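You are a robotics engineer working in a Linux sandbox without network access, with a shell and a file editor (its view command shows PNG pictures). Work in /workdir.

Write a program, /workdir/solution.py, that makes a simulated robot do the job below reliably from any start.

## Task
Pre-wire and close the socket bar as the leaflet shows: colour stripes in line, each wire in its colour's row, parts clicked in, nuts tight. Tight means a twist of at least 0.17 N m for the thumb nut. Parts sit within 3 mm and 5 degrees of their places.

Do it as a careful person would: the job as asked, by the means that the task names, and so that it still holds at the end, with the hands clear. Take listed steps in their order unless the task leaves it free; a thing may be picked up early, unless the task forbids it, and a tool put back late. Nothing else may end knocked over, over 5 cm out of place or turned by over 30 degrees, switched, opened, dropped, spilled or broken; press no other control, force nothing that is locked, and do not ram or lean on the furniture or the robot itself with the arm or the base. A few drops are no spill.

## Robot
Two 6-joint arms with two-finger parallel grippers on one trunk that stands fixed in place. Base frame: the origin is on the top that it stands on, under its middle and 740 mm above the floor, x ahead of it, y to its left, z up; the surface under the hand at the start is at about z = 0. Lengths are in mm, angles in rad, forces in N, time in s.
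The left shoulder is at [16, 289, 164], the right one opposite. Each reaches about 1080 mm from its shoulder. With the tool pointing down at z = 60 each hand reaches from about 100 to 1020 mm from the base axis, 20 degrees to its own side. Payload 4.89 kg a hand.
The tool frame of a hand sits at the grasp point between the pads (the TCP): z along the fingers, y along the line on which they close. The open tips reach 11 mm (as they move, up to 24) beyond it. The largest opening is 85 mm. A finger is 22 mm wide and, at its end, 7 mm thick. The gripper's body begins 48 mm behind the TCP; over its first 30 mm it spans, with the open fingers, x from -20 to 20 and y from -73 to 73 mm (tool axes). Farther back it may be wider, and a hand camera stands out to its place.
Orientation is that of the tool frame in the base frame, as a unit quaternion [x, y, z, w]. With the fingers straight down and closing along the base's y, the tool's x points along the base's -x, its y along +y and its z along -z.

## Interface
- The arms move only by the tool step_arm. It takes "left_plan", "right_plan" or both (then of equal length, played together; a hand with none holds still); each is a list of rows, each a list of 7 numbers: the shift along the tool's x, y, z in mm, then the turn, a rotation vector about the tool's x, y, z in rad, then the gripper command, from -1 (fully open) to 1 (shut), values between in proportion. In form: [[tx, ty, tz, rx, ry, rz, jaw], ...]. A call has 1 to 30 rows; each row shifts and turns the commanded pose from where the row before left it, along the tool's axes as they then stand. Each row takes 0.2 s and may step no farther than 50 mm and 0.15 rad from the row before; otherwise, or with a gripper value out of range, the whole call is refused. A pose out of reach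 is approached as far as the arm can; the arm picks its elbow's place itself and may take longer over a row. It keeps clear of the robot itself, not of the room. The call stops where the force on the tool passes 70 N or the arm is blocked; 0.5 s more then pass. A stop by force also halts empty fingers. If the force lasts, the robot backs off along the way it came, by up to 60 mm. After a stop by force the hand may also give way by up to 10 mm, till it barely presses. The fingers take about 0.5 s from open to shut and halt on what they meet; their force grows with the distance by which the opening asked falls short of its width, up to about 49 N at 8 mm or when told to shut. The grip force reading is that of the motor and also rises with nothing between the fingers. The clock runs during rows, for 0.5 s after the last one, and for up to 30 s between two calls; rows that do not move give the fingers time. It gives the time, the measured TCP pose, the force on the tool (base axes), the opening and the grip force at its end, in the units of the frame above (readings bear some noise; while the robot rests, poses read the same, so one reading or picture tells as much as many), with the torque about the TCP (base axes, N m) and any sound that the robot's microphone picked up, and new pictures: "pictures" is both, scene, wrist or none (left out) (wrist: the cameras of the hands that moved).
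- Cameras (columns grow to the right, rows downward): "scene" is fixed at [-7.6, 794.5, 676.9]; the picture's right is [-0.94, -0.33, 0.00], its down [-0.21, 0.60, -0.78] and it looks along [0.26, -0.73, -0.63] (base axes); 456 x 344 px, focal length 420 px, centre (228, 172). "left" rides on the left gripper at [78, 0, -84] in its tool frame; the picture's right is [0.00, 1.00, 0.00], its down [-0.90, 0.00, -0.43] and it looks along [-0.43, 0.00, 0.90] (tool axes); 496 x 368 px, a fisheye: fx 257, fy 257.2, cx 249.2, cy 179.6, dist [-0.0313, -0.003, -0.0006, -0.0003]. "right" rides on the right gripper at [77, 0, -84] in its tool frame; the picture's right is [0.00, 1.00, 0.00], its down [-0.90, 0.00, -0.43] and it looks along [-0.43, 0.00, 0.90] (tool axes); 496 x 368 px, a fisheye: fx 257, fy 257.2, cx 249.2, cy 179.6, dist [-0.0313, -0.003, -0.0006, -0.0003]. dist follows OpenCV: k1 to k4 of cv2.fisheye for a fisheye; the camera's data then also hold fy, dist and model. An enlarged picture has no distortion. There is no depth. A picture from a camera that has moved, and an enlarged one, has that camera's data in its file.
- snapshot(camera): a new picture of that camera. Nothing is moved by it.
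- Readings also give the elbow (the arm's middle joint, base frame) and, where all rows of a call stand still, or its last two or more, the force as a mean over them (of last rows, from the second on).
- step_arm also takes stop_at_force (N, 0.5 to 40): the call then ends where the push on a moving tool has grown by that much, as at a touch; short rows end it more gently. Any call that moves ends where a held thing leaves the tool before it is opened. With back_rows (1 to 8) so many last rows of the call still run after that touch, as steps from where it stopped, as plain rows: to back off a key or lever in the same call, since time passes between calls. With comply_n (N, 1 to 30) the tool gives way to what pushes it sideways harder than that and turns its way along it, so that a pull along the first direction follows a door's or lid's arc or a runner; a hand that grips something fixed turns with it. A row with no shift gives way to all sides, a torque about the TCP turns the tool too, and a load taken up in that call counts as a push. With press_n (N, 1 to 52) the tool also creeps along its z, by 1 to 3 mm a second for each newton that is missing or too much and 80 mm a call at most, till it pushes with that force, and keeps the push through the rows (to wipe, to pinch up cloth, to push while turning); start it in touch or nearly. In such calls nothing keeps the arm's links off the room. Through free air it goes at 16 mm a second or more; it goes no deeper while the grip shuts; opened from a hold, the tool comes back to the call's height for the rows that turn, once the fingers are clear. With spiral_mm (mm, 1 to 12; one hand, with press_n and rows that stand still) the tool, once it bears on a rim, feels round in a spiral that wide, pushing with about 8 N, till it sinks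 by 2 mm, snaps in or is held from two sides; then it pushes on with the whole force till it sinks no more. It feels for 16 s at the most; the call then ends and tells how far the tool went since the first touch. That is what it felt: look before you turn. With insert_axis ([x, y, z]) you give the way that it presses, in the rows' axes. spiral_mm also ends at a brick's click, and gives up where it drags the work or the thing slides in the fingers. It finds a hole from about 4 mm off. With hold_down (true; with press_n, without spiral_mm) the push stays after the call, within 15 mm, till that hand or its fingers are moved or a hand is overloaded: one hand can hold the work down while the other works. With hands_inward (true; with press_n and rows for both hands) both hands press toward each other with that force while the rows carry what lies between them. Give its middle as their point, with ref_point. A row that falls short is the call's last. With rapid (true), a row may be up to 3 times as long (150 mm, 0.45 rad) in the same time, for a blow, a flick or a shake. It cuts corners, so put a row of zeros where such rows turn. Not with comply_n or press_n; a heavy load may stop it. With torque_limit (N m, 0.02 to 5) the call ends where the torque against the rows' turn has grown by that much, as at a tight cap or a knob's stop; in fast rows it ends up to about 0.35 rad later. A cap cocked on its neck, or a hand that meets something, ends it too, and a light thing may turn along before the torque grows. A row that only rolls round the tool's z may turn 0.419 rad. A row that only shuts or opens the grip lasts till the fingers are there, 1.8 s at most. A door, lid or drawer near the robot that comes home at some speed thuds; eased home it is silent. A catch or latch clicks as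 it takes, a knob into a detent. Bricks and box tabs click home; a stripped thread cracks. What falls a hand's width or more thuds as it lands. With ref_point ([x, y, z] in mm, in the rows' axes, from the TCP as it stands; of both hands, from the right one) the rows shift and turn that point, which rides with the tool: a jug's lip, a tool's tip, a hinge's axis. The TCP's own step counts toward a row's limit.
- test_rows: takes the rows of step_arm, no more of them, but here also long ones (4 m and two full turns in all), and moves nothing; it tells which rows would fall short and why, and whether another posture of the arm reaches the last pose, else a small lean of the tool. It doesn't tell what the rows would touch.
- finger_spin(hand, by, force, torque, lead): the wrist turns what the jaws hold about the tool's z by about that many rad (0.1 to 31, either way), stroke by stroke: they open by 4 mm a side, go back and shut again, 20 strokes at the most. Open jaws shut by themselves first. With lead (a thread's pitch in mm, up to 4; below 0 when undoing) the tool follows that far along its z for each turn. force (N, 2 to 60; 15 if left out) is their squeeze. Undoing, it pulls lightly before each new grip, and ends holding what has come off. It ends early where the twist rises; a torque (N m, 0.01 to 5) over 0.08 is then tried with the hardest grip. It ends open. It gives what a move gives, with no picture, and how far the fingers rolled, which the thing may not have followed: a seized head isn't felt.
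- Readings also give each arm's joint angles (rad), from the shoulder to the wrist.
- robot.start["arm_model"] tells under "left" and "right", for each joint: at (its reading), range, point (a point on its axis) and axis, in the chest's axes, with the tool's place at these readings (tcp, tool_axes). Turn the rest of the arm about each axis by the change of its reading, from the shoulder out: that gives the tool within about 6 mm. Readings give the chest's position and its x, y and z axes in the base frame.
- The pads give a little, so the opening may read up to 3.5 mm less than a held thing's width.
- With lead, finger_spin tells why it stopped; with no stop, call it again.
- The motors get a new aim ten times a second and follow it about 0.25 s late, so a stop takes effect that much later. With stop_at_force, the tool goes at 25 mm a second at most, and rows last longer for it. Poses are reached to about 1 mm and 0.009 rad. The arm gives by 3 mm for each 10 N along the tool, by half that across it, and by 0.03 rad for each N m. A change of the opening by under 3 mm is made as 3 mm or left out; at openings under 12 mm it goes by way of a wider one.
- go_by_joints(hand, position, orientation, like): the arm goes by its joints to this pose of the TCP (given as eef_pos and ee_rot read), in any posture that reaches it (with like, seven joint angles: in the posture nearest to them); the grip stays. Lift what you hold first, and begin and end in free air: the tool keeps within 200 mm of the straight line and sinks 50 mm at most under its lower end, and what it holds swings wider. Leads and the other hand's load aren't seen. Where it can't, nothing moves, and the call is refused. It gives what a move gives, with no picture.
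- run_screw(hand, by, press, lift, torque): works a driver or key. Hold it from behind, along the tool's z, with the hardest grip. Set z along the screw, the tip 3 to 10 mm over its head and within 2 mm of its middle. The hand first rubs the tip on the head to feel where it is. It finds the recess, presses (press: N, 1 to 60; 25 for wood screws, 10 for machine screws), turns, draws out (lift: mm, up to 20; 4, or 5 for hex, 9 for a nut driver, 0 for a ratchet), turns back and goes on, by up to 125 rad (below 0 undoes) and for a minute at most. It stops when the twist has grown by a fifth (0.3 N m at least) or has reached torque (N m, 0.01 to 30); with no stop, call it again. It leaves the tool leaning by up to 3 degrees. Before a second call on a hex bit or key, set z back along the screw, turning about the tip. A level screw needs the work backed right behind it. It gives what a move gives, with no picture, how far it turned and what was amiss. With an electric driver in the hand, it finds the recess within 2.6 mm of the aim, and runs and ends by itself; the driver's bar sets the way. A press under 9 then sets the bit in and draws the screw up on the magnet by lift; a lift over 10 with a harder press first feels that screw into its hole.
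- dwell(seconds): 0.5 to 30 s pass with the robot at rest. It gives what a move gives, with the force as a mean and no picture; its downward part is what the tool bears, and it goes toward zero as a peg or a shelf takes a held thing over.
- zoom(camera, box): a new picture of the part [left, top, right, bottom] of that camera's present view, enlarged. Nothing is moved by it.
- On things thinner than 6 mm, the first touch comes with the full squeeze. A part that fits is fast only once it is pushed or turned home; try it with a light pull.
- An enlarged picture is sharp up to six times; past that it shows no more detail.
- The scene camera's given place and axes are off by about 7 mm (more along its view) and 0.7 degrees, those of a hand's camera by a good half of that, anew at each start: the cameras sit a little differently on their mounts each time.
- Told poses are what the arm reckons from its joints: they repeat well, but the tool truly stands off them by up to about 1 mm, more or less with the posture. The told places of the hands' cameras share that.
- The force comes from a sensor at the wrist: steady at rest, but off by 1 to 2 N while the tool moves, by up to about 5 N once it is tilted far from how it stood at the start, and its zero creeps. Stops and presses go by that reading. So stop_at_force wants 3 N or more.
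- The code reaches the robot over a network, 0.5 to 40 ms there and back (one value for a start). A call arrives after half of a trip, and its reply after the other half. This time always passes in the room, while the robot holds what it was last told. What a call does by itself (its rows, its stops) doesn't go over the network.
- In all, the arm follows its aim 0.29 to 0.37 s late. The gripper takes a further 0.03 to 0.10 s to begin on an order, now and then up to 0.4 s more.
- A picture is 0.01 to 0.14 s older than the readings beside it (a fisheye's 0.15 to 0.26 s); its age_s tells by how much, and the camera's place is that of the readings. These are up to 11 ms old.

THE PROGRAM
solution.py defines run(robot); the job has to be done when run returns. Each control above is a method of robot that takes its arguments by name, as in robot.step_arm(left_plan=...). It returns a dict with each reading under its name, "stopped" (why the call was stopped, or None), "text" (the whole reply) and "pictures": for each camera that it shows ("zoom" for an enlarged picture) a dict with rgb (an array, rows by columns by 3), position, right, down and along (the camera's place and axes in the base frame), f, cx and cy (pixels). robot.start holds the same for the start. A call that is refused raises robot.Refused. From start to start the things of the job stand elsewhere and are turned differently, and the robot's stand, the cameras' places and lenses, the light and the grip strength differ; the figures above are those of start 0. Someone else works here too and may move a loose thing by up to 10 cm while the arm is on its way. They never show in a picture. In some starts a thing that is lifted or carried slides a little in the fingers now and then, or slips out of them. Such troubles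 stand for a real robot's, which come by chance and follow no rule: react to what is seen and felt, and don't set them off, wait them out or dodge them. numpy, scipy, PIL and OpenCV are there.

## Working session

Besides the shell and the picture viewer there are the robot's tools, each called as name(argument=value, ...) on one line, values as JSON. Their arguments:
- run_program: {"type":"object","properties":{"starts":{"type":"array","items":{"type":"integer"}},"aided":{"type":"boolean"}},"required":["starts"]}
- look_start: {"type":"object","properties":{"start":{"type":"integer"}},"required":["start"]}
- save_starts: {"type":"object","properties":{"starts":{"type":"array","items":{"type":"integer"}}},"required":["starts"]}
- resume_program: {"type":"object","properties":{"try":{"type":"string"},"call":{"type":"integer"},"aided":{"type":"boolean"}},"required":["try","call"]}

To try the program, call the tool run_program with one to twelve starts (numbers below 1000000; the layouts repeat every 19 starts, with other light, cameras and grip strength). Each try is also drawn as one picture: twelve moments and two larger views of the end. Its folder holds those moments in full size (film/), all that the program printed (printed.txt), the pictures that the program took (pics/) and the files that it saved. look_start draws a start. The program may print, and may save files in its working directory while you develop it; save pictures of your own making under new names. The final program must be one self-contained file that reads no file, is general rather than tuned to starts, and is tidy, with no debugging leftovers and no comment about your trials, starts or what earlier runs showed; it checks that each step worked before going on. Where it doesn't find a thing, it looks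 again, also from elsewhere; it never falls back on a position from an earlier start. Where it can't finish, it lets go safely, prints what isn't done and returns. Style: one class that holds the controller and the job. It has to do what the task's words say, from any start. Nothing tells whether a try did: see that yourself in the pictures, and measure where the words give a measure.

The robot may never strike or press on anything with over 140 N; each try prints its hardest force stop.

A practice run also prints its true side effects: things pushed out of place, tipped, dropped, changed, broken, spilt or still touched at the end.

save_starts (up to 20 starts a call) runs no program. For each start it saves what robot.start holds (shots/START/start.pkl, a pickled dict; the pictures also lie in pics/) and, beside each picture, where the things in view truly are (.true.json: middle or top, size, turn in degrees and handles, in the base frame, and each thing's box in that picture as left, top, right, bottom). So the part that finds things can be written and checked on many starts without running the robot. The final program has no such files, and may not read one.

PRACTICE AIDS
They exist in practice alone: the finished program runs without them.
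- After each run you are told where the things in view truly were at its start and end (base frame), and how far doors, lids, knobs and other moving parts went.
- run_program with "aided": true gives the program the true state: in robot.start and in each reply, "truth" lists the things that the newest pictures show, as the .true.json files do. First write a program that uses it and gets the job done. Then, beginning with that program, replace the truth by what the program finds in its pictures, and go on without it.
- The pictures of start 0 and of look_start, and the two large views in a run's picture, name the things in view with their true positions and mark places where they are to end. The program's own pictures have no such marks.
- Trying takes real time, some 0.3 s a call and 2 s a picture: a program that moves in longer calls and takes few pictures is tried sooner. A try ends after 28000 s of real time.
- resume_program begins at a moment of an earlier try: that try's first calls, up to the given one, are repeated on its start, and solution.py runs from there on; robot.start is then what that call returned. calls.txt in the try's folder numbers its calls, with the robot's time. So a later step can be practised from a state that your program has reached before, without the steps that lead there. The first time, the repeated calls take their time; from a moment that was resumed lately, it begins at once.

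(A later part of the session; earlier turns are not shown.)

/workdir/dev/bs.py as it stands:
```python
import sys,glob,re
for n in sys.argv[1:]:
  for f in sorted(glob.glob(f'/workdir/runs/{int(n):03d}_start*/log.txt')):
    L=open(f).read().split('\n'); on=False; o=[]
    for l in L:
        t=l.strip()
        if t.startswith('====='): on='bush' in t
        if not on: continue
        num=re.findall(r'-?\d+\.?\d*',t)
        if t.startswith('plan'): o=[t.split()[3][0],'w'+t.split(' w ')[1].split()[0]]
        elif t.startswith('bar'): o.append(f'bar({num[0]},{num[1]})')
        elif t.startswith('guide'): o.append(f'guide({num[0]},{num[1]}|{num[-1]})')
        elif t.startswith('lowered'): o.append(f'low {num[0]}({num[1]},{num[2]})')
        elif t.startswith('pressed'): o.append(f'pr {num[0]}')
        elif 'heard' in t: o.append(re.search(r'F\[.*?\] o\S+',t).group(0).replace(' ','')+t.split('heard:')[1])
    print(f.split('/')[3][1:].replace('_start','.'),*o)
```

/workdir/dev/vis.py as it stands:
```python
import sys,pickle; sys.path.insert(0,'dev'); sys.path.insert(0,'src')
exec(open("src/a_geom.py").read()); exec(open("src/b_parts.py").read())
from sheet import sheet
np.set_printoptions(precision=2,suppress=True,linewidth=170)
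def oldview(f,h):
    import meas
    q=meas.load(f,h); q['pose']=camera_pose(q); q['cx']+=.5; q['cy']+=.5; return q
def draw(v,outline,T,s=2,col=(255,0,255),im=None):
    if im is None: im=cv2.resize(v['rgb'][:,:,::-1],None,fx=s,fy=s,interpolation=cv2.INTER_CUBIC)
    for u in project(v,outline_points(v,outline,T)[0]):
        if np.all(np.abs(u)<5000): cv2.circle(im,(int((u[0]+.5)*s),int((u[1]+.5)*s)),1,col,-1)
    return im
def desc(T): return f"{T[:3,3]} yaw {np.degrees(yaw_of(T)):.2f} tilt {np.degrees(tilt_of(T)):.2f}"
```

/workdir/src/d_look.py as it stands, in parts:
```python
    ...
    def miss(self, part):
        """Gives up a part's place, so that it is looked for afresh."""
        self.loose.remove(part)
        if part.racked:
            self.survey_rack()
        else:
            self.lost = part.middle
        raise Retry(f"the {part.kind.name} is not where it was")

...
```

run_program(starts=[220,221,222,223,224,225,226,229,232,233,235,238])

```text
start 220: the program ran to its end; ended at 1191 s after 572 calls; force stops 0; side effects: none; picture: runs/055_start220/film.png
truly, at the start (base frame, mm): back cover middle [440.0, 140.0, 28.0], turned -89.0 degrees; switch module middle [265.0, 477.0, 21.0], turned -113.0 degrees; socket module middle [219.0, 365.0, 21.0], turned 113.0 degrees; socket module middle [340.0, 469.0, 21.0], turned 85.0 degrees; socket module middle [335.0, 355.0, 21.0], turned -86.0 degrees; green link wire middle [280.0, -82.0, 24.0], turned -90.0 degrees; green link wire middle [280.0, -136.0, 24.0], turned -90.0 degrees; green link wire middle [280.0, -190.0, 24.0], turned -90.0 degrees; blue link wire middle [325.0, -82.0, 24.0], turned -90.0 degrees; blue link wire middle [325.0, -136.0, 24.0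], turned -90.0 degrees; blue link wire middle [325.0, -190.0, 24.0], turned -90.0 degrees; red link wire middle [235.0, -82.0, 24.0], turned -90.0 degrees; red link wire middle [235.0, -136.0, 24.0], turned -90.0 degrees; red link wire middle [235.0, -190.0, 24.0], turned -90.0 degrees; red tail wire middle [233.0, -230.0, 45.0], turned -90.0 degrees; green tail wire middle [278.0, -230.0, 45.0], turned -90.0 degrees
truly, at the end (base frame, mm): back cover middle [300.0, 119.0, 41.0], turned -90.0 degrees; switch module middle [300.0, 191.0, 22.0], turned -90.0 degrees; socket module middle [300.0, 95.0, 22.0], turned -90.0 degrees; socket module middle [300.0, 143.0, 22.0], turned -90.0 degrees; socket module middle [300.0, 47.0, 22.0], turned -90.0 degrees; green link wire middle [300.0, 71.0, 41.0], turned -89.0 degrees; green link wire middle [300.0, 119.0, 41.0], turned -89.0 degrees; green link wire middle [300.0, 167.0, 41.0], turned -90.0 degrees; blue link wire middle [315.0, 119.0, 41.0], turned -90.0 degrees; blue link wire middle [315.0, 167.0, 41.0], turned -90.0 degrees; blue link wire middle [315.0, 71.0, 41.0], turned -90.0 degrees; red link wire middle [285.0, 71.0, 41.0], turned -89.0 degrees; red link wire middle [285.0, 167.0, 41.0], turned -90.0 degrees; red tail wire middle [285.0, 203.0, 63.0], turned -90.0 degrees; green tail wire middle [300.0, 203.0, 63.0], turned -45.0 degrees; blue tail wire middle [315.0, 203.0, 63.0], turned -90.0 degrees
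The socket bar is assembled.

start 221: the program ran to its end; ended at 1255 s after 618 calls; force stops 0; side effects: none; picture: runs/055_start221/film.png
truly, at the start (base frame, mm): back cover middle [440.0, 40.0, 28.0], turned -89.0 degrees; switch module middle [233.0, 371.0, 21.0], turned -2.0 degrees; socket module middle [224.0, 215.0, 21.0], turned -35.0 degrees; socket module middle [298.0, 453.0, 13.0], turned 121.0 degrees; socket module middle [325.0, 303.0, 21.0], turned -37.0 degrees; green link wire middle [280.0, -182.0, 24.0], turned -90.0 degrees; green link wire middle [280.0, -236.0, 24.0], turned -90.0 degrees; green link wire middle [280.0, -290.0, 24.0], turned -90.0 degrees; blue link wire middle [325.0, -182.0, 24.0], turned -90.0 degrees; blue link wire middle [325.0, -236.0, 24.0], turned -90.0 degrees; blue link wire middle [325.0, -290.0, 24.0], turned -90.0 degrees; red link wire middle [235.0, -182.0, 24.0], turned -90.0 degrees; red link wire middle [235.0, -236.0, 24.0], turned -90.0 degrees; red link wire middle [235.0, -290.0, 24.0], turned -90.0 degrees; red tail wire middle [233.0, -330.0, 45.0], turned -90.0 degrees; green tail wire middle [278.0, -330.0, 45.0], turned -90.0 degrees
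truly, at the end (base frame, mm): back cover middle [300.0, 20.0, 41.0], turned -90.0 degrees; switch module middle [300.0, 92.0, 22.0], turned -90.0 degrees; socket module middle [300.0, -52.0, 22.0], turned -90.0 degrees; socket module middle [300.0, 44.0, 22.0], turned -90.0 degrees; socket module middle [300.0, -4.0, 22.0], turned -90.0 degrees; green link wire middle [300.0, -28.0, 41.0], turned -90.0 degrees; green link wire middle [300.0, 20.0, 41.0], turned -91.0 degrees; green link wire middle [300.0, 68.0, 41.0], turned -90.0 degrees; blue link wire middle [315.0, 20.0, 41.0], turned -90.0 degrees; blue link wire middle [315.0, 68.0, 41.0], turned -91.0 degrees; blue link wire middle [315.0, -28.0, 41.0], turned -90.0 degrees; red link wire middle [285.0, -28.0, 41.0], turned -90.0 degrees; red link wire middle [285.0, 68.0, 41.0], turned 90.0 degrees; red link wire middle [285.0, 20.0, 41.0], turned -90.0 degrees; red tail wire middle [285.0, 104.0, 63.0], turned -46.0 degrees; green tail wire middle [300.0, 104.0, 63.0], turned -91.0 degrees
The socket bar is assembled.

start 222: the program ran to its end; ended at 1315 s after 604 calls; force stops 0; side effects: none; picture: runs/055_start222/film.png
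truly, at the start (base frame, mm): back cover middle [413.0, 89.0, 28.0], turned 76.0 degrees; switch module middle [250.0, 440.0, 21.0], turned -88.0 degrees; socket module middle [210.0, 240.0, 21.0], turned 49.0 degrees; socket module middle [259.0, 512.0, 19.0], turned 52.0 degrees; socket module middle [352.0, 555.0, 13.0], turned 106.0 degrees; green link wire middle [280.0, -82.0, 24.0], turned -90.0 degrees; green link wire middle [280.0, -136.0, 24.0], turned -90.0 degrees; green link wire middle [280.0, -190.0, 24.0], turned -90.0 degrees; blue link wire middle [325.0, -82.0, 24.0], turned -90.0 degrees; blue link wire middle [325.0, -136.0, 24.0], turned -90.0 degrees; blue link wire middle [325.0, -190.0, 24.0], turned -90.0 degrees; red link wire middle [235.0, -82.0, 24.0], turned -90.0 degrees; red link wire middle [235.0, -136.0, 24.0], turned -90.0 degrees; red link wire middle [235.0, -190.0, 24.0], turned -90.0 degrees; red tail wire middle [233.0, -230.0, 45.0], turned -90.0 degrees; green tail wire middle [278.0, -230.0, 45.0], turned -90.0 degrees
truly, at the end (base frame, mm): back cover middle [300.0, 119.0, 41.0], turned -90.0 degrees; switch module middle [300.0, 192.0, 22.0], turned -90.0 degrees; socket module middle [300.0, 96.0, 22.0], turned -90.0 degrees; socket module middle [300.0, 144.0, 22.0], turned -90.0 degrees; blue link wire middle [315.0, 120.0, 41.0], turned -91.0 degrees; red tail wire middle [285.0, 204.0, 63.0], turned -90.0 degrees; green tail wire middle [300.0, 204.0, 63.0], turned -45.0 degrees; blue tail wire middle [315.0, 204.0, 63.0], turned -90.0 degrees; cable bush middle [300.0, 203.0, 65.0], turned 90.0 degrees; thumb nut middle [299.0, 242.0, 69.0], turned 172.0 degrees; thumb nut middle [300.0, -2.0, 69.0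], turned 95.0 degrees; red tape gun middle [154.0, -581.0, 29.0], turned 10.0 degrees
The socket bar is assembled.

start 223: the program ran to its end; ended at 1176 s after 567 calls; force stops 0; side effects: none; picture: runs/055_start223/film.png
truly, at the start (base frame, mm): back cover middle [440.0, 90.0, 28.0], turned -89.0 degrees; switch module middle [284.0, 378.0, 21.0], turned 23.0 degrees; socket module middle [211.0, 395.0, 21.0], turned 16.0 degrees; socket module middle [357.0, 409.0, 21.0], turned -13.0 degrees; socket module middle [330.0, 265.0, 21.0], turned -111.0 degrees; green link wire middle [280.0, -132.0, 24.0], turned -90.0 degrees; green link wire middle [280.0, -186.0, 24.0], turned -90.0 degrees; green link wire middle [280.0, -240.0, 24.0], turned -90.0 degrees; blue link wire middle [325.0, -132.0, 24.0], turned -90.0 degrees; blue link wire middle [325.0, -186.0, 24.0], turned -90.0 degrees; blue link wire middle [325.0, -240.0, 24.0], turned -90.0 degrees; red link wire middle [235.0, -132.0, 24.0], turned -90.0 degrees; red link wire middle [235.0, -186.0, 24.0], turned -90.0 degrees; red link wire middle [235.0, -240.0, 24.0], turned -90.0 degrees; red tail wire middle [233.0, -280.0, 45.0], turned -90.0 degrees; green tail wire middle [278.0, -280.0, 45.0], turned -90.0 degrees
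truly, at the end (base frame, mm): back cover middle [300.0, 69.0, 41.0], turned -90.0 degrees; switch module middle [299.0, 142.0, 22.0], turned -90.0 degrees; socket module middle [299.0, 94.0, 22.0], turned -89.0 degrees; socket module middle [300.0, -2.0, 22.0], turned -89.0 degrees; green link wire middle [300.0, 22.0, 41.0], turned -89.0 degrees; blue link wire middle [315.0, 70.0, 41.0], turned -90.0 degrees; blue link wire middle [314.0, 118.0, 41.0], turned -90.0 degrees; green tail wire middle [299.0, 154.0, 63.0], turned -44.0 degrees; cable bush middle [299.0, 153.0, 65.0], turned 90.0 degrees; thumb nut middle [299.0, 192.0, 69.0], turned -61.0 degrees; thumb nut middle [300.0, -52.0, 69.0], turned -112.0 degrees; socket bar frame middle [300.0, 70.0, 41.0], turned -90.0 degrees; socket bar board middle [345.0, 70.0, 9.0], turned -90.0 degrees
The socket bar is assembled.

start 224: the program ran to its end; ended at 1734 s after 856 calls; force stops 0; side effects: none; picture: runs/055_start224/film.png
truly, at the start (base frame, mm): back cover middle [440.0, -10.0, 28.0], turned -89.0 degrees; switch module middle [301.0, 209.0, 21.0], turned 165.0 degrees; socket module middle [234.0, 154.0, 21.0], turned 78.0 degrees; socket module middle [221.0, 364.0, 19.0], turned 137.0 degrees; socket module middle [322.0, 400.0, 13.0], turned 131.0 degrees; green link wire middle [280.0, -232.0, 24.0], turned -90.0 degrees; green link wire middle [280.0, -286.0, 24.0], turned -90.0 degrees; green link wire middle [280.0, -340.0, 24.0], turned -90.0 degrees; blue link wire middle [325.0, -232.0, 24.0], turned -90.0 degrees; blue link wire middle [325.0, -286.0, 24.0], turned -90.0 degrees; blue link wire middle [325.0, -340.0, 24.0], turned -90.0 degrees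; red link wire middle [235.0, -232.0, 24.0], turned -90.0 degrees; red link wire middle [235.0, -286.0, 24.0], turned -90.0 degrees; red link wire middle [235.0, -340.0, 24.0], turned -90.0 degrees; red tail wire middle [233.0, -380.0, 45.0], turned -90.0 degrees; green tail wire middle [278.0, -380.0, 45.0], turned -90.0 degrees
truly, at the end (base frame, mm): back cover middle [300.0, -30.0, 41.0], turned -90.0 degrees; switch module middle [299.0, 43.0, 22.0], turned -90.0 degrees; socket module middle [299.0, -5.0, 22.0], turned -90.0 degrees; blue link wire middle [314.0, -29.0, 41.0], turned -90.0 degrees; blue link wire middle [314.0, 19.0, 41.0], turned -90.0 degrees; red tail wire middle [284.0, 55.0, 63.0], turned 45.0 degrees; green tail wire middle [299.0, 55.0, 63.0], turned -90.0 degrees; blue tail wire middle [314.0, 55.0, 63.0], turned -45.0 degrees; cable bush middle [299.0, 54.0, 66.0], turned -90.0 degrees; thumb nut middle [299.0, -151.0, 69.0], turned 43.0 degrees; thumb nut middle [299.0, -186.0, 19.0], turned 137.0 degrees; socket bar board middle [345.0, -30.0, 9.0], turned -90.0 degrees; socket bar frame middle [299.0, -29.0, 41.0], turned -90.0 degrees
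Stopped: the thumb nut could not be fitted. Not fitted: thumb nut

start 225: the program ran to its end; ended at 1231 s after 586 calls; force stops 0; side effects: none; picture: runs/055_start225/film.png
truly, at the start (base frame, mm): back cover middle [440.0, -10.0, 28.0], turned -89.0 degrees; switch module middle [216.0, 267.0, 21.0], turned -24.0 degrees; socket module middle [202.0, 132.0, 21.0], turned -83.0 degrees; socket module middle [343.0, 203.0, 21.0], turned -34.0 degrees; socket module middle [276.0, 378.0, 16.0], turned 22.0 degrees; green link wire middle [280.0, -232.0, 24.0], turned -90.0 degrees; green link wire middle [280.0, -286.0, 24.0], turned -90.0 degrees; green link wire middle [280.0, -340.0, 24.0], turned -90.0 degrees; blue link wire middle [325.0, -232.0, 24.0], turned -90.0 degrees; blue link wire middle [325.0, -286.0, 24.0], turned -90.0 degrees; blue link wire middle [325.0, -340.0, 24.0], turned -90.0 degrees; red link wire middle [235.0, -232.0, 24.0], turned -90.0 degrees; red link wire middle [235.0, -286.0, 24.0], turned -90.0 degrees; red link wire middle [235.0, -340.0, 24.0], turned -90.0 degrees; red tail wire middle [233.0, -380.0, 45.0], turned -90.0 degrees; green tail wire middle [278.0, -380.0, 45.0], turned -90.0 degrees
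truly, at the end (base frame, mm): back cover middle [300.0, -29.0, 41.0], turned -90.0 degrees; switch module middle [300.0, 42.0, 22.0], turned -89.0 degrees; socket module middle [301.0, -102.0, 22.0], turned -90.0 degrees; socket module middle [300.0, -54.0, 22.0], turned -89.0 degrees; socket module middle [300.0, -6.0, 22.0], turned -89.0 degrees; green link wire middle [300.0, -78.0, 41.0], turned -90.0 degrees; green link wire middle [300.0, -30.0, 41.0], turned -90.0 degrees; green link wire middle [300.0, 18.0, 41.0], turned -89.0 degrees; blue link wire middle [315.0, -30.0, 41.0], turned -90.0 degrees; blue link wire middle [315.0, 18.0, 41.0], turned -89.0 degrees; blue link wire middle [315.0, -78.0, 41.0], turned -89.0 degrees; red link wire middle [285.0, -78.0, 41.0], turned -90.0 degrees; red link wire middle [285.0, 18.0, 41.0], turned -90.0 degrees; red link wire middle [285.0, -30.0, 41.0], turned -89.0 degrees; green tail wire middle [300.0, 54.0, 63.0], turned -91.0 degrees; blue tail wire middle [315.0, 54.0, 63.0], turned -45.0 degrees
The socket bar is assembled.

start 226: the program ran to its end; ended at 1240 s after 580 calls; force stops 0; side effects: none; picture: runs/055_start226/film.png
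truly, at the start (base frame, mm): back cover middle [440.0, 90.0, 28.0], turned -89.0 degrees; switch module middle [208.0, 401.0, 21.0], turned -127.0 degrees; socket module middle [251.0, 325.0, 21.0], turned 19.0 degrees; socket module middle [321.0, 402.0, 21.0], turned 78.0 degrees; socket module middle [340.0, 319.0, 21.0], turned -113.0 degrees; green link wire middle [280.0, -132.0, 24.0], turned -90.0 degrees; green link wire middle [280.0, -186.0, 24.0], turned -90.0 degrees; green link wire middle [280.0, -240.0, 24.0], turned -90.0 degrees; blue link wire middle [325.0, -132.0, 24.0], turned -90.0 degrees; blue link wire middle [325.0, -186.0, 24.0], turned -90.0 degrees; blue link wire middle [325.0, -240.0, 24.0], turned -90.0 degrees; red link wire middle [235.0, -132.0, 24.0], turned -90.0 degrees; red link wire middle [235.0, -186.0, 24.0], turned -90.0 degrees; red link wire middle [235.0, -240.0, 24.0], turned -90.0 degrees; red tail wire middle [233.0, -280.0, 45.0], turned -90.0 degrees; green tail wire middle [278.0, -280.0, 45.0], turned -90.0 degrees
truly, at the end (base frame, mm): back cover middle [301.0, 70.0, 41.0], turned -90.0 degrees; switch module middle [300.0, 142.0, 22.0], turned -89.0 degrees; socket module middle [301.0, 46.0, 22.0], turned -90.0 degrees; socket module middle [300.0, 94.0, 22.0], turned -90.0 degrees; socket module middle [301.0, -2.0, 22.0], turned -90.0 degrees; green link wire middle [301.0, 22.0, 41.0], turned -90.0 degrees; green link wire middle [300.0, 70.0, 41.0], turned -90.0 degrees; green link wire middle [300.0, 118.0, 41.0], turned -90.0 degrees; blue link wire middle [315.0, 70.0, 41.0], turned -90.0 degrees; blue link wire middle [315.0, 118.0, 41.0], turned -90.0 degrees; blue link wire middle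 [316.0, 22.0, 41.0], turned -90.0 degrees; red link wire middle [286.0, 22.0, 41.0], turned -90.0 degrees; red link wire middle [285.0, 118.0, 41.0], turned -90.0 degrees; red link wire middle [285.0, 70.0, 41.0], turned -90.0 degrees; blue tail wire middle [315.0, 154.0, 63.0], turned -44.0 degrees; cable bush middle [300.0, 154.0, 65.0], turned -90.0 degrees
The socket bar is assembled.

start 229: the program ran to its end; ended at 1290 s after 632 calls; force stops 0; side effects: none; picture: runs/055_start229/film.png
truly, at the start (base frame, mm): back cover middle [440.0, -110.0, 28.0], turned -89.0 degrees; switch module middle [230.0, 13.0, 21.0], turned -180.0 degrees; socket module middle [248.0, 172.0, 21.0], turned -72.0 degrees; socket module middle [141.0, 270.0, 13.0], turned -42.0 degrees; socket module middle [346.0, 49.0, 21.0], turned -171.0 degrees; green link wire middle [280.0, -332.0, 24.0], turned -90.0 degrees; green link wire middle [280.0, -386.0, 24.0], turned -90.0 degrees; green link wire middle [280.0, -440.0, 24.0], turned -90.0 degrees; blue link wire middle [325.0, -332.0, 24.0], turned -90.0 degrees; blue link wire middle [325.0, -386.0, 24.0], turned -90.0 degrees; blue link wire middle [325.0, -440.0, 24.0], turned -90.0 degrees; red link wire middle [235.0, -332.0, 24.0], turned -90.0 degrees; red link wire middle [235.0, -386.0, 24.0], turned -90.0 degrees; red link wire middle [235.0, -440.0, 24.0], turned -90.0 degrees; red tail wire middle [233.0, -480.0, 45.0], turned -90.0 degrees; green tail wire middle [278.0, -480.0, 45.0], turned -90.0 degrees
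truly, at the end (base frame, mm): back cover middle [300.0, -131.0, 41.0], turned -90.0 degrees; switch module middle [299.0, -59.0, 22.0], turned -90.0 degrees; socket module middle [299.0, -155.0, 22.0], turned -89.0 degrees; socket module middle [299.0, -107.0, 22.0], turned -90.0 degrees; socket module middle [300.0, -203.0, 22.0], turned -89.0 degrees; green link wire middle [299.0, -179.0, 41.0], turned -90.0 degrees; green link wire middle [299.0, -131.0, 41.0], turned -90.0 degrees; green link wire middle [299.0, -83.0, 41.0], turned -90.0 degrees; blue link wire middle [314.0, -131.0, 41.0], turned -90.0 degrees; blue link wire middle [314.0, -83.0, 41.0], turned -90.0 degrees; blue link wire middle [314.0, -179.0, 41.0], turned -90.0 degrees; red link wire middle [284.0, -179.0, 41.0], turned 91.0 degrees; red link wire middle [284.0, -83.0, 41.0], turned 90.0 degrees; red link wire middle [284.0, -131.0, 41.0], turned -90.0 degrees; red tail wire middle [284.0, -47.0, 63.0], turned 45.0 degrees; green tail wire middle [299.0, -47.0, 63.0], turned -45.0 degrees
The socket bar is assembled.

start 232: the program ran to its end; ended at 1436 s after 689 calls; force stops 0; side effects: none; picture: runs/055_start232/film.png
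truly, at the start (base frame, mm): back cover middle [440.0, 90.0, 28.0], turned -89.0 degrees; switch module middle [201.0, 374.0, 21.0], turned -86.0 degrees; socket module middle [261.0, 284.0, 21.0], turned -143.0 degrees; socket module middle [308.0, 434.0, 21.0], turned -45.0 degrees; socket module middle [336.0, 261.0, 21.0], turned 167.0 degrees; green link wire middle [280.0, -132.0, 24.0], turned -90.0 degrees; green link wire middle [280.0, -186.0, 24.0], turned -90.0 degrees; green link wire middle [280.0, -240.0, 24.0], turned -90.0 degrees; blue link wire middle [325.0, -132.0, 24.0], turned -90.0 degrees; blue link wire middle [325.0, -186.0, 24.0], turned -90.0 degrees; blue link wire middle [325.0, -240.0, 24.0], turned -90.0 degrees; red link wire middle [235.0, -132.0, 24.0], turned -90.0 degrees; red link wire middle [235.0, -186.0, 24.0], turned -90.0 degrees; red link wire middle [235.0, -240.0, 24.0], turned -90.0 degrees; red tail wire middle [233.0, -280.0, 45.0], turned -90.0 degrees; green tail wire middle [278.0, -280.0, 45.0], turned -90.0 degrees
truly, at the end (base frame, mm): back cover middle [299.0, 71.0, 41.0], turned -90.0 degrees; switch module middle [299.0, 143.0, 22.0], turned -90.0 degrees; socket module middle [300.0, 47.0, 22.0], turned -90.0 degrees; socket module middle [299.0, 95.0, 22.0], turned -89.0 degrees; socket module middle [300.0, -1.0, 22.0], turned -90.0 degrees; green link wire middle [300.0, 23.0, 41.0], turned -89.0 degrees; green link wire middle [300.0, 71.0, 41.0], turned -90.0 degrees; blue link wire middle [315.0, 71.0, 41.0], turned -89.0 degrees; blue link wire middle [314.0, 119.0, 41.0], turned -90.0 degrees; blue link wire middle [315.0, 23.0, 41.0], turned -90.0 degrees; red link wire middle [285.0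, 23.0, 41.0], turned -90.0 degrees; red link wire middle [284.0, 119.0, 41.0], turned -90.0 degrees; cable bush middle [299.0, 155.0, 65.0], turned -90.0 degrees; thumb nut middle [299.0, 193.0, 69.0], turned 91.0 degrees; thumb nut middle [300.0, -51.0, 69.0], turned -29.0 degrees; socket bar frame middle [300.0, 71.0, 41.0], turned -90.0 degrees
The socket bar is assembled.

start 233: the program ran to its end; ended at 1575 s after 760 calls; force stops 0; side effects: none; picture: runs/055_start233/film.png
truly, at the start (base frame, mm): back cover middle [390.0, 140.0, 28.0], turned -89.0 degrees; switch module middle [200.0, 440.0, 21.0], turned -88.0 degrees; socket module middle [211.0, 340.0, 21.0], turned -57.0 degrees; socket module middle [221.0, 516.0, 18.0], turned 60.0 degrees; socket module middle [304.0, 456.0, 21.0], turned 62.0 degrees; green link wire middle [230.0, -82.0, 24.0], turned -90.0 degrees; green link wire middle [230.0, -136.0, 24.0], turned -90.0 degrees; green link wire middle [230.0, -190.0, 24.0], turned -90.0 degrees; blue link wire middle [275.0, -82.0, 24.0], turned -90.0 degrees; blue link wire middle [275.0, -136.0, 24.0], turned -90.0 degrees; blue link wire middle [275.0, -190.0, 24.0], turned -90.0 degrees; red link wire middle [185.0, -82.0, 24.0], turned -90.0 degrees; red link wire middle [185.0, -136.0, 24.0], turned -90.0 degrees; red link wire middle [185.0, -190.0, 24.0], turned -90.0 degrees; red tail wire middle [183.0, -230.0, 45.0], turned -90.0 degrees; green tail wire middle [228.0, -230.0, 45.0], turned -90.0 degrees
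truly, at the end (base frame, mm): back cover middle [250.0, 121.0, 41.0], turned -90.0 degrees; switch module middle [249.0, 193.0, 22.0], turned -90.0 degrees; socket module middle [250.0, 49.0, 22.0], turned -90.0 degrees; socket module middle [249.0, 145.0, 22.0], turned -90.0 degrees; socket module middle [249.0, 97.0, 22.0], turned -90.0 degrees; green link wire middle [250.0, 73.0, 41.0], turned -90.0 degrees; green link wire middle [249.0, 121.0, 41.0], turned -90.0 degrees; blue link wire middle [264.0, 121.0, 41.0], turned -91.0 degrees; blue link wire middle [264.0, 169.0, 41.0], turned -90.0 degrees; blue link wire middle [265.0, 73.0, 41.0], turned -90.0 degrees; blue tail wire middle [264.0, 205.0, 63.0], turned -45.0 degrees; cable bush middle [250.0, 205.0, 65.0], turned 90.0 degrees; thumb nut middle [249.0, 243.0, 69.0], turned -23.0 degrees; thumb nut middle [250.0, -1.0, 69.0], turned -106.0 degrees; socket bar frame middle [249.0, 121.0, 41.0], turned -90.0 degrees; socket bar leaflet middle [572.0, 168.0, 133.0], turned -90.0 degrees
The socket bar is assembled.

start 235: the program ran to its end; ended at 1275 s after 615 calls; force stops 0; side effects: none; picture: runs/055_start235/film.png
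truly, at the start (base frame, mm): back cover middle [440.0, -10.0, 28.0], turned -89.0 degrees; switch module middle [231.0, 238.0, 21.0], turned -121.0 degrees; socket module middle [234.0, 163.0, 21.0], turned 39.0 degrees; socket module middle [167.0, 372.0, 13.0], turned -167.0 degrees; socket module middle [334.0, 303.0, 21.0], turned 141.0 degrees; green link wire middle [280.0, -232.0, 24.0], turned -90.0 degrees; green link wire middle [280.0, -286.0, 24.0], turned -90.0 degrees; green link wire middle [280.0, -340.0, 24.0], turned -90.0 degrees; blue link wire middle [325.0, -232.0, 24.0], turned -90.0 degrees; blue link wire middle [325.0, -286.0, 24.0], turned -90.0 degrees; blue link wire middle [325.0, -340.0, 24.0], turned -90.0 degrees; red link wire middle [235.0, -232.0, 24.0], turned -90.0 degrees; red link wire middle [235.0, -286.0, 24.0], turned -90.0 degrees; red link wire middle [235.0, -340.0, 24.0], turned -90.0 degrees; red tail wire middle [233.0, -380.0, 45.0], turned -90.0 degrees; green tail wire middle [278.0, -380.0, 45.0], turned -90.0 degrees
truly, at the end (base frame, mm): back cover middle [300.0, -30.0, 41.0], turned -90.0 degrees; switch module middle [299.0, 42.0, 22.0], turned -90.0 degrees; socket module middle [300.0, -102.0, 22.0], turned -90.0 degrees; socket module middle [300.0, -6.0, 22.0], turned -89.0 degrees; socket module middle [300.0, -54.0, 22.0], turned -90.0 degrees; green link wire middle [300.0, -78.0, 41.0], turned -90.0 degrees; green link wire middle [300.0, -30.0, 41.0], turned -89.0 degrees; green link wire middle [300.0, 18.0, 41.0], turned -90.0 degrees; blue link wire middle [315.0, -30.0, 41.0], turned -90.0 degrees; blue link wire middle [315.0, 18.0, 41.0], turned -90.0 degrees; blue link wire middle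 [315.0, -78.0, 41.0], turned -90.0 degrees; red link wire middle [285.0, -78.0, 41.0], turned -89.0 degrees; red link wire middle [285.0, 18.0, 41.0], turned -90.0 degrees; red link wire middle [285.0, -30.0, 41.0], turned -90.0 degrees; red tail wire middle [284.0, 54.0, 63.0], turned 52.0 degrees; green tail wire middle [299.0, 54.0, 63.0], turned -91.0 degrees
The socket bar is assembled.

start 238: the program ran to its end; ended at 1334 s after 636 calls; force stops 0; side effects: none; picture: runs/055_start238/film.png
truly, at the start (base frame, mm): back cover middle [425.0, 206.0, 28.0], turned -91.0 degrees; switch module middle [207.0, 235.0, 21.0], turned -13.0 degrees; socket module middle [210.0, 34.0, 21.0], turned 128.0 degrees; socket module middle [289.0, 460.0, 19.0], turned 88.0 degrees; socket module middle [327.0, 298.0, 21.0], turned -162.0 degrees; green link wire middle [280.0, -132.0, 24.0], turned -90.0 degrees; green link wire middle [280.0, -186.0, 24.0], turned -90.0 degrees; green link wire middle [280.0, -240.0, 24.0], turned -90.0 degrees; blue link wire middle [325.0, -132.0, 24.0], turned -90.0 degrees; blue link wire middle [325.0, -186.0, 24.0], turned -90.0 degrees; blue link wire middle [325.0, -240.0, 24.0], turned -90.0 degrees; red link wire middle [235.0, -132.0, 24.0], turned -90.0 degrees; red link wire middle [235.0, -186.0, 24.0], turned -90.0 degrees; red link wire middle [235.0, -240.0, 24.0], turned -90.0 degrees; red tail wire middle [233.0, -280.0, 45.0], turned -90.0 degrees; green tail wire middle [278.0, -280.0, 45.0], turned -90.0 degrees
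truly, at the end (base frame, mm): back cover middle [299.0, 71.0, 41.0], turned -90.0 degrees; switch module middle [299.0, 143.0, 22.0], turned -90.0 degrees; socket module middle [300.0, -1.0, 22.0], turned -90.0 degrees; socket module middle [299.0, 95.0, 22.0], turned -89.0 degrees; socket module middle [300.0, 47.0, 22.0], turned -90.0 degrees; green link wire middle [300.0, 23.0, 41.0], turned -90.0 degrees; green link wire middle [300.0, 71.0, 41.0], turned -90.0 degrees; green link wire middle [299.0, 119.0, 41.0], turned -89.0 degrees; blue link wire middle [315.0, 71.0, 41.0], turned -90.0 degrees; blue link wire middle [314.0, 119.0, 41.0], turned -90.0 degrees; blue link wire middle [315.0, 23.0, 41.0], turned -90.0 degrees; red link wire middle [285.0, 23.0, 41.0], turned -90.0 degrees; red link wire middle [284.0, 119.0, 41.0], turned -90.0 degrees; red link wire middle [285.0, 71.0, 41.0], turned -89.0 degrees; green tail wire middle [299.0, 155.0, 63.0], turned -31.0 degrees; blue tail wire middle [314.0, 155.0, 63.0], turned -44.0 degrees
The socket bar is assembled.
```

```bash
cd /workdir; python3 dev/bs.py 55 | cut -c1-150; grep -c pop runs/055*/log.txt | grep -v ':0'; grep -h NOTE runs/055*/log.txt | head -3; for f in runs/055*/log.txt; do echo $f $(awk '/=====/{s=$2} /RETRY/{$1="";printf "[%s%s] ",s,$0}' $f | sed 's/ the / /g; s/is not where it was/moved/g' | cut -c1-420); done
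```

```text
55.220 r w19 bar(-0.34,-1.13) guide(-0.31,1.23|1.0) low 1.37(0.05,0.25) F[-1.0,-5.1,33.7]o39.2 snap pr -0.28
55.221 l w19 bar(-0.02,-0.79) guide(-0.05,0.73|1.0) low 1.62(0.45,-0.33) F[-4.2,3.1,31.3]o39.7 snap pr -0.52
55.222 r w19 bar(-0.36,0.27) guide(0.69,0.25|0.99) low 0.88(-0.14,-0.01) F[-3.6,-4.0,33.7]o39.6 snap pr -0.35
55.223 l w19 bar(-0.28,0.63) guide(0.38,-0.4|1.0) low 1.78(0.06,-0.59) F[-2.6,2.9,21.0]o40.9 snap pr -0.43
55.224 l w19 bar(0.04,-0.84) guide(-0.06,1.07|0.95) low 1.69(0.25,-0.41) F[-5.4,4.0,30.5]o39.6 snap pr -0.31
55.225 l w19 bar(0.73,-0.19) guide(-0.96,0.66|1.0) low 1.1(0.36,-0.02) F[-2.2,2.9,19.6]o40.5 snap pr -0.18
55.226 l w19 bar(-0.13,-0.47) guide(0.28,0.72|1.0) low 1.4(0.56,0.13) F[-4.0,3.5,28.8]o41.0 snap pr -0.49
55.229 r w50 bar(-0.69,0.51) guide(0.5,-0.39|1.0) low 0.01(0.16,0.29) F[-2.4,-1.8,17.4]o40.3 snap pr -1.56
55.232 l w50 bar(0.43,0.53) guide(-0.27,-0.55|1.0) low 0.6(0.15,0.4) F[-3.6,3.5,30.2]o41.2 snap pr -1.01
55.233 l w19 bar(0.21,0.09) guide(-0.09,0.65|1.0) low 1.27(0.36,-0.12) F[-3.9,4.1,31.9]o39.6 snap pr -1.23
55.235 l w50 bar(0.64,-0.48) guide(-0.6,0.02|1.0) low 0.21(-0.07,-0.28) F[-3.0,4.5,29.7]o37.5 snap pr -0.65
55.238 l w50 bar(0.13,0.25) guide(0.52,-0.13|1.0) low -0.39(0.13,-0.37) F[-3.0,1.9,29.2]o38.9 snap pr -1.08
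runs/055_start220/log.txt
runs/055_start221/log.txt [9 red link has turned in fingers]
runs/055_start222/log.txt
runs/055_start223/log.txt
runs/055_start224/log.txt [18 thumb nut is not home] [18 thumb nut can't be gripped where it lies] [18 thumb nut is not between fingers] [18 thumb nut moved] [19 thumb nut moved] [19 thumb nut can't be gripped where it lies] [19 thumb nut can't be gripped where it lies] [19 thumb nut can't be gripped where it lies] [19 thumb nut can't be gripped where it lies] [19 thumb nut can't be gripped where it lies] [19 thumb nut can't be gripped where
runs/055_start225/log.txt [1 socket module moved]
runs/055_start226/log.txt
runs/055_start229/log.txt [16 back cover moved]
runs/055_start232/log.txt [3 socket module slipped out of fingers] [12 blue link has turned in fingers] [18 thumb nut slipped out of fingers]
runs/055_start233/log.txt [0 switch module slipped out of fingers] [2 socket module slipped out of fingers] [9 red link has turned in fingers] [9 red link slipped out of fingers]
runs/055_start235/log.txt [2 socket module moved]
runs/055_start238/log.txt [1 socket module is not between fingers] [1 socket module moved]
```

```bash
cd /workdir && python3 dev/an.py 55.224 140 200 | grep -E "^  1[89]/" | head -30
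```

```text
  18/538 spiral [ -2.14 -10.99 7.89] False [-0.09, -0.04, 0.01]
  18/550 RETRY the thumb nut is not home
  18/566 examine thumb nut [ 301.67 -180.97 24.02] r[ -0.09 -82.36] yaw -114.36 misfit 0.35 share 0.62 from [ 297.17 -163.78 76.42]
  18/566 RETRY the thumb nut can't be gripped where it lies
  18/580 RETRY the thumb nut is not between the fingers
  18/596 examine thumb nut [ 344.42 -133.45 7.64] r[ 0.09 -74.4 ] yaw 179.96 misfit 2.46 share 0.68 from [ 373.13 -122.86 16.16]
  18/596 RETRY the thumb nut is not where it was
  18/601 strays [ 387.82 -185.83 15.05] [326.39 -67.69 15.05]
  18/610 examine thumb nut [ 387.81 -185.28 23.7 ] r[0. 0.] yaw -123.03 misfit 0.53 share 0.93 from [ 387.82 -185.83 15.05]
  18/628 spiral [ 0.89 -0.05 8.65] False [-0.06, 0.03, 0.02]
  19/647 examine thumb nut [ 298.51 -183.51 12.03] r[173.63 -0.85] yaw 175.54 misfit 0.56 share 0.71 from [ 298.59 -187.73 23.02]
  19/647 RETRY the thumb nut is not where it was
  19/652 strays [ 299.67 -189.4 14.57]
  19/661 examine thumb nut [ 298.71 -183.17 12.41] r[175.83 -0.02] yaw 162.34 misfit 0.6 share 0.7 from [ 299.67 -189.4 14.57]
  19/664 strays [ 299.33 -190.02 14.57]
  19/674 examine thumb nut [ 298.87 -183.14 12.35] r[-170.99 -1.65] yaw 152.85 misfit 0.61 share 0.7 from [ 299.33 -190.02 14.57]
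  19/678 strays [ 300.15 -189.12 14.57]
  19/687 examine thumb nut [ 303.84 -184.83 23.6 ] r[ 1.69 -22.48] yaw 147.99 misfit 0.63 share 0.65 from [ 300.15 -189.12 14.57]
  19/707 RETRY the thumb nut can't be gripped where it lies
  19/721 examine thumb nut [ 302.49 -187.88 6.53] r[167.48 -1.56] yaw -82.06 misfit 0.19 share 0.68 from [ 303.88 -184.15 14.74]
  19/721 RETRY the thumb nut can't be gripped where it lies
  19/733 examine thumb nut [ 302.83 -187.78 6.73] r[167.81 -1.59] yaw -80.65 misfit 0.19 share 0.68 from [ 302.26 -183.27 12.44]
  19/733 RETRY the thumb nut can't be gripped where it lies
  19/745 examine thumb nut [ 302.9 -188.1 6.76] r[167.41 -1.17] yaw -83.14 misfit 0.18 share 0.73 from [ 302.52 -183.27 12.72]
  19/745 RETRY the thumb nut can't be gripped where it lies
  19/757 examine thumb nut [ 302.69 -181.39 15.38] r[ -1.56 -42.07] yaw -84.10 misfit 0.18 share 0.71 from [ 302.61 -183.32 12.54]
  19/757 RETRY the thumb nut can't be gripped where it lies
  19/769 examine thumb nut [ 302.79 -181.17 15.15] r[ -2.19 -39.96] yaw -83.09 misfit 0.19 share 0.74 from [ 302.99 -186.41 9.82]
  19/769 RETRY the thumb nut can't be gripped where it lies
  19/781 examine thumb nut [ 303.24 -180.95 15.33] r[ -1.03 -39.69] yaw -85.01 misfit 0.18 share 0.72 from [ 303.07 -185.99 9.41]
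```

```bash
cd /workdir; awk '/===== 18/{p=1} p' runs/055_start224/log.txt | head -52 | grep -v "test " | cut -c1-150 | sed 's/thumb nut//; s/step //' | tail -42; python3 dev/sv.py 55.224 3 0.6 531-535 715-721
```

```text
#526 817s l [507.1, -345.5, 30.8] y-4.5 t0.6 F[-0.7, 1.0, 5.8] o35.6 g0.7 {'stop_at_force': 10} 
#527 818s l [507.0, -346.6, 31.9] y-4.5 t0.6 F[-0.9, -0.8, 8.0] o24.8 g41.7  
#528 820s l [506.8, -345.3, 82.8] y-4.5 t0.3 F[-0.7, 0.3, -0.2] o24.8 g41.8  
#529 824s l [306.5, -89.1, 133.2] y-45.4 t0.4 F[0.2, 0.4, -0.1] o24.8 g40.9  
   view 530
#531 826s l [235.5, -158.7, 132.8] y-45.3 t0.3 F[0.0, 0.6, 0.1] o24.8 g42.3  
   view 532
   bar [-0.86 -1.52 -0.65] r[0. 0.] yaw -0.00 0.9
   guide [0.75 1.19 0.  ] r[0. 0.] yaw -0.00 0.94
#533 829s l [299.8, -153.3, 132.7] y-45.3 t0.1 F[-0.3, 0.2, 0.3] o24.8 g41.5  
   view 534
   held [ 0.17  0.14 -1.54] r[ 0.   -0.02] yaw 0.00 0.81
#535 830s l [300.1, -153.1, 105.2] y-45.3 t0.4 F[-0.2, -0.2, 2.2] o24.8 g41.8  
   entry [ 0.43 -0.27] [ 0.1  -0.32  0.12]
#536 832s l [300.1, -153.1, 105.2] y-45.3 t0.4 F[-0.4, 0.0, 1.3] o24.8 g41.4 {'stop_at_force': 11} stopped in row 4 (left hand): the force on the
   lowered 16.49 off [ 0.43 -0.27]
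   view 537
   held [-0.21 -0.04  0.29] r[-0.  0.] yaw -0.00 0.74
#538 848s l [297.6, -163.8, 96.6] y-46.5 t0.3 F[0.6, -0.3, 1.1] o24.8 g41.7 {'press_n': 9, 'spiral_mm': 3, 'insert_axis': [-0.0012351905604804539
   spiral [ -2.14 -10.99   7.89] False [-0.09, -0.04, 0.01]
#539 849s l [297.6, -163.8, 96.6] y-46.5 t0.3 F[0.3, 0.5, 0.3] o24.8 g41.4  
#540 850s l [297.6, -163.8, 96.6] y-46.5 t0.3 F[-0.4, 0.8, 0.0] o32.8 g0.0  
#541 851s l [297.7, -163.7, 151.6] y-46.5 t0.3 F[-0.4, 0.6, -0.5] o32.8 g0.1  
   released 7.86 clicked False
#542 854s l [299.6, -153.0, 129.1] y-54.6 t0.3 F[0.2, 0.3, 0.4] o35.6 g0.0  
#543 856s l [299.1, -152.5, 99.6] y-55.1 t0.4 F[-0.3, 0.1, 0.3] o35.6 g0.1  
#544 858s fing l [299.2, -152.6, 99.6] y-55.0 t0.3 F[-0.2, 0.3, 0.3] o0.0 g33.4 {'by': 31, 'force': 15, 'torque': 0.25, 'lead': 1.0} the jaws are shut
#545 860s fing l [299.2, -152.6, 99.6] y-55.0 t0.3 F[-0.2, 0.4, 0.0] o0.0 g34.1 {'by': 31, 'force': 15, 'torque': 0.25, 'lead': 1.0} the jaws are shut
#546 862s fing l [299.2, -152.6, 99.6] y-55.0 t0.3 F[-0.2, 0.1, 0.1] o0.0 g33.8 {'by': 31, 'force': 15, 'torque': 0.25, 'lead': 1.0} the jaws are shut
#547 864s fing l [299.2, -152.6, 99.6] y-55.0 t0.3 F[-0.1, 0.2, 0.0] o0.0 g34.1 {'by': 31, 'force': 15, 'torque': 0.25, 'lead': 1.0} the jaws are shut
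#548 867s fing l [299.2, -152.6, 99.6] y-55.0 t0.3 F[-0.1, 0.5, 0.1] o0.0 g33.6 {'by': 31, 'force': 15, 'torque': 0.25, 'lead': 1.0} the jaws are shut
#549 869s fing l [299.2, -152.6, 99.6] y-55.0 t0.3 F[0.0, 0.2, 0.1] o0.0 g34.5 {'by': 31, 'force': 15, 'torque': 0.25, 'lead': 1.0} the jaws are shut,
#550 870s l [298.9, -152.4, 153.9] y-55.0 t0.3 F[-0.4, 0.6, 0.1] o36.0 g0.1  
   RETRY the  is not home
#551 871s l [298.9, -152.4, 153.9] y-55.0 t0.3 F[-0.3, 0.7, 0.1] o46.8 g0.1  
#552 872s l [298.9, -152.4, 153.9] y-55.0 t0.3 F[-0.4, 0.5, 0.2] o46.8 g0.1  
   plan  left last True cost 0.85 w 24.8 lean 0.0 0.0 roll 0 [ 0.   -0.   12.16] [-122.    0.   56.] r[0. 0.] yaw 90.00
#556 879s l [301.4, -161.3, 199.3] y-16.9 t0.3 F[-0.3, 0.2, -0.6] o36.0 g0.0  
   view 557
   inspect  [ 296.77 -165.64   83.96] r[0. 0.] yaw 133.63 0.67 d 1.92
#559 886s l [326.6, -164.6, 198.4] y-175.7 t14.4 F[-0.5, -0.1, 0.6] o36.0 g0.1  
   view 560
```

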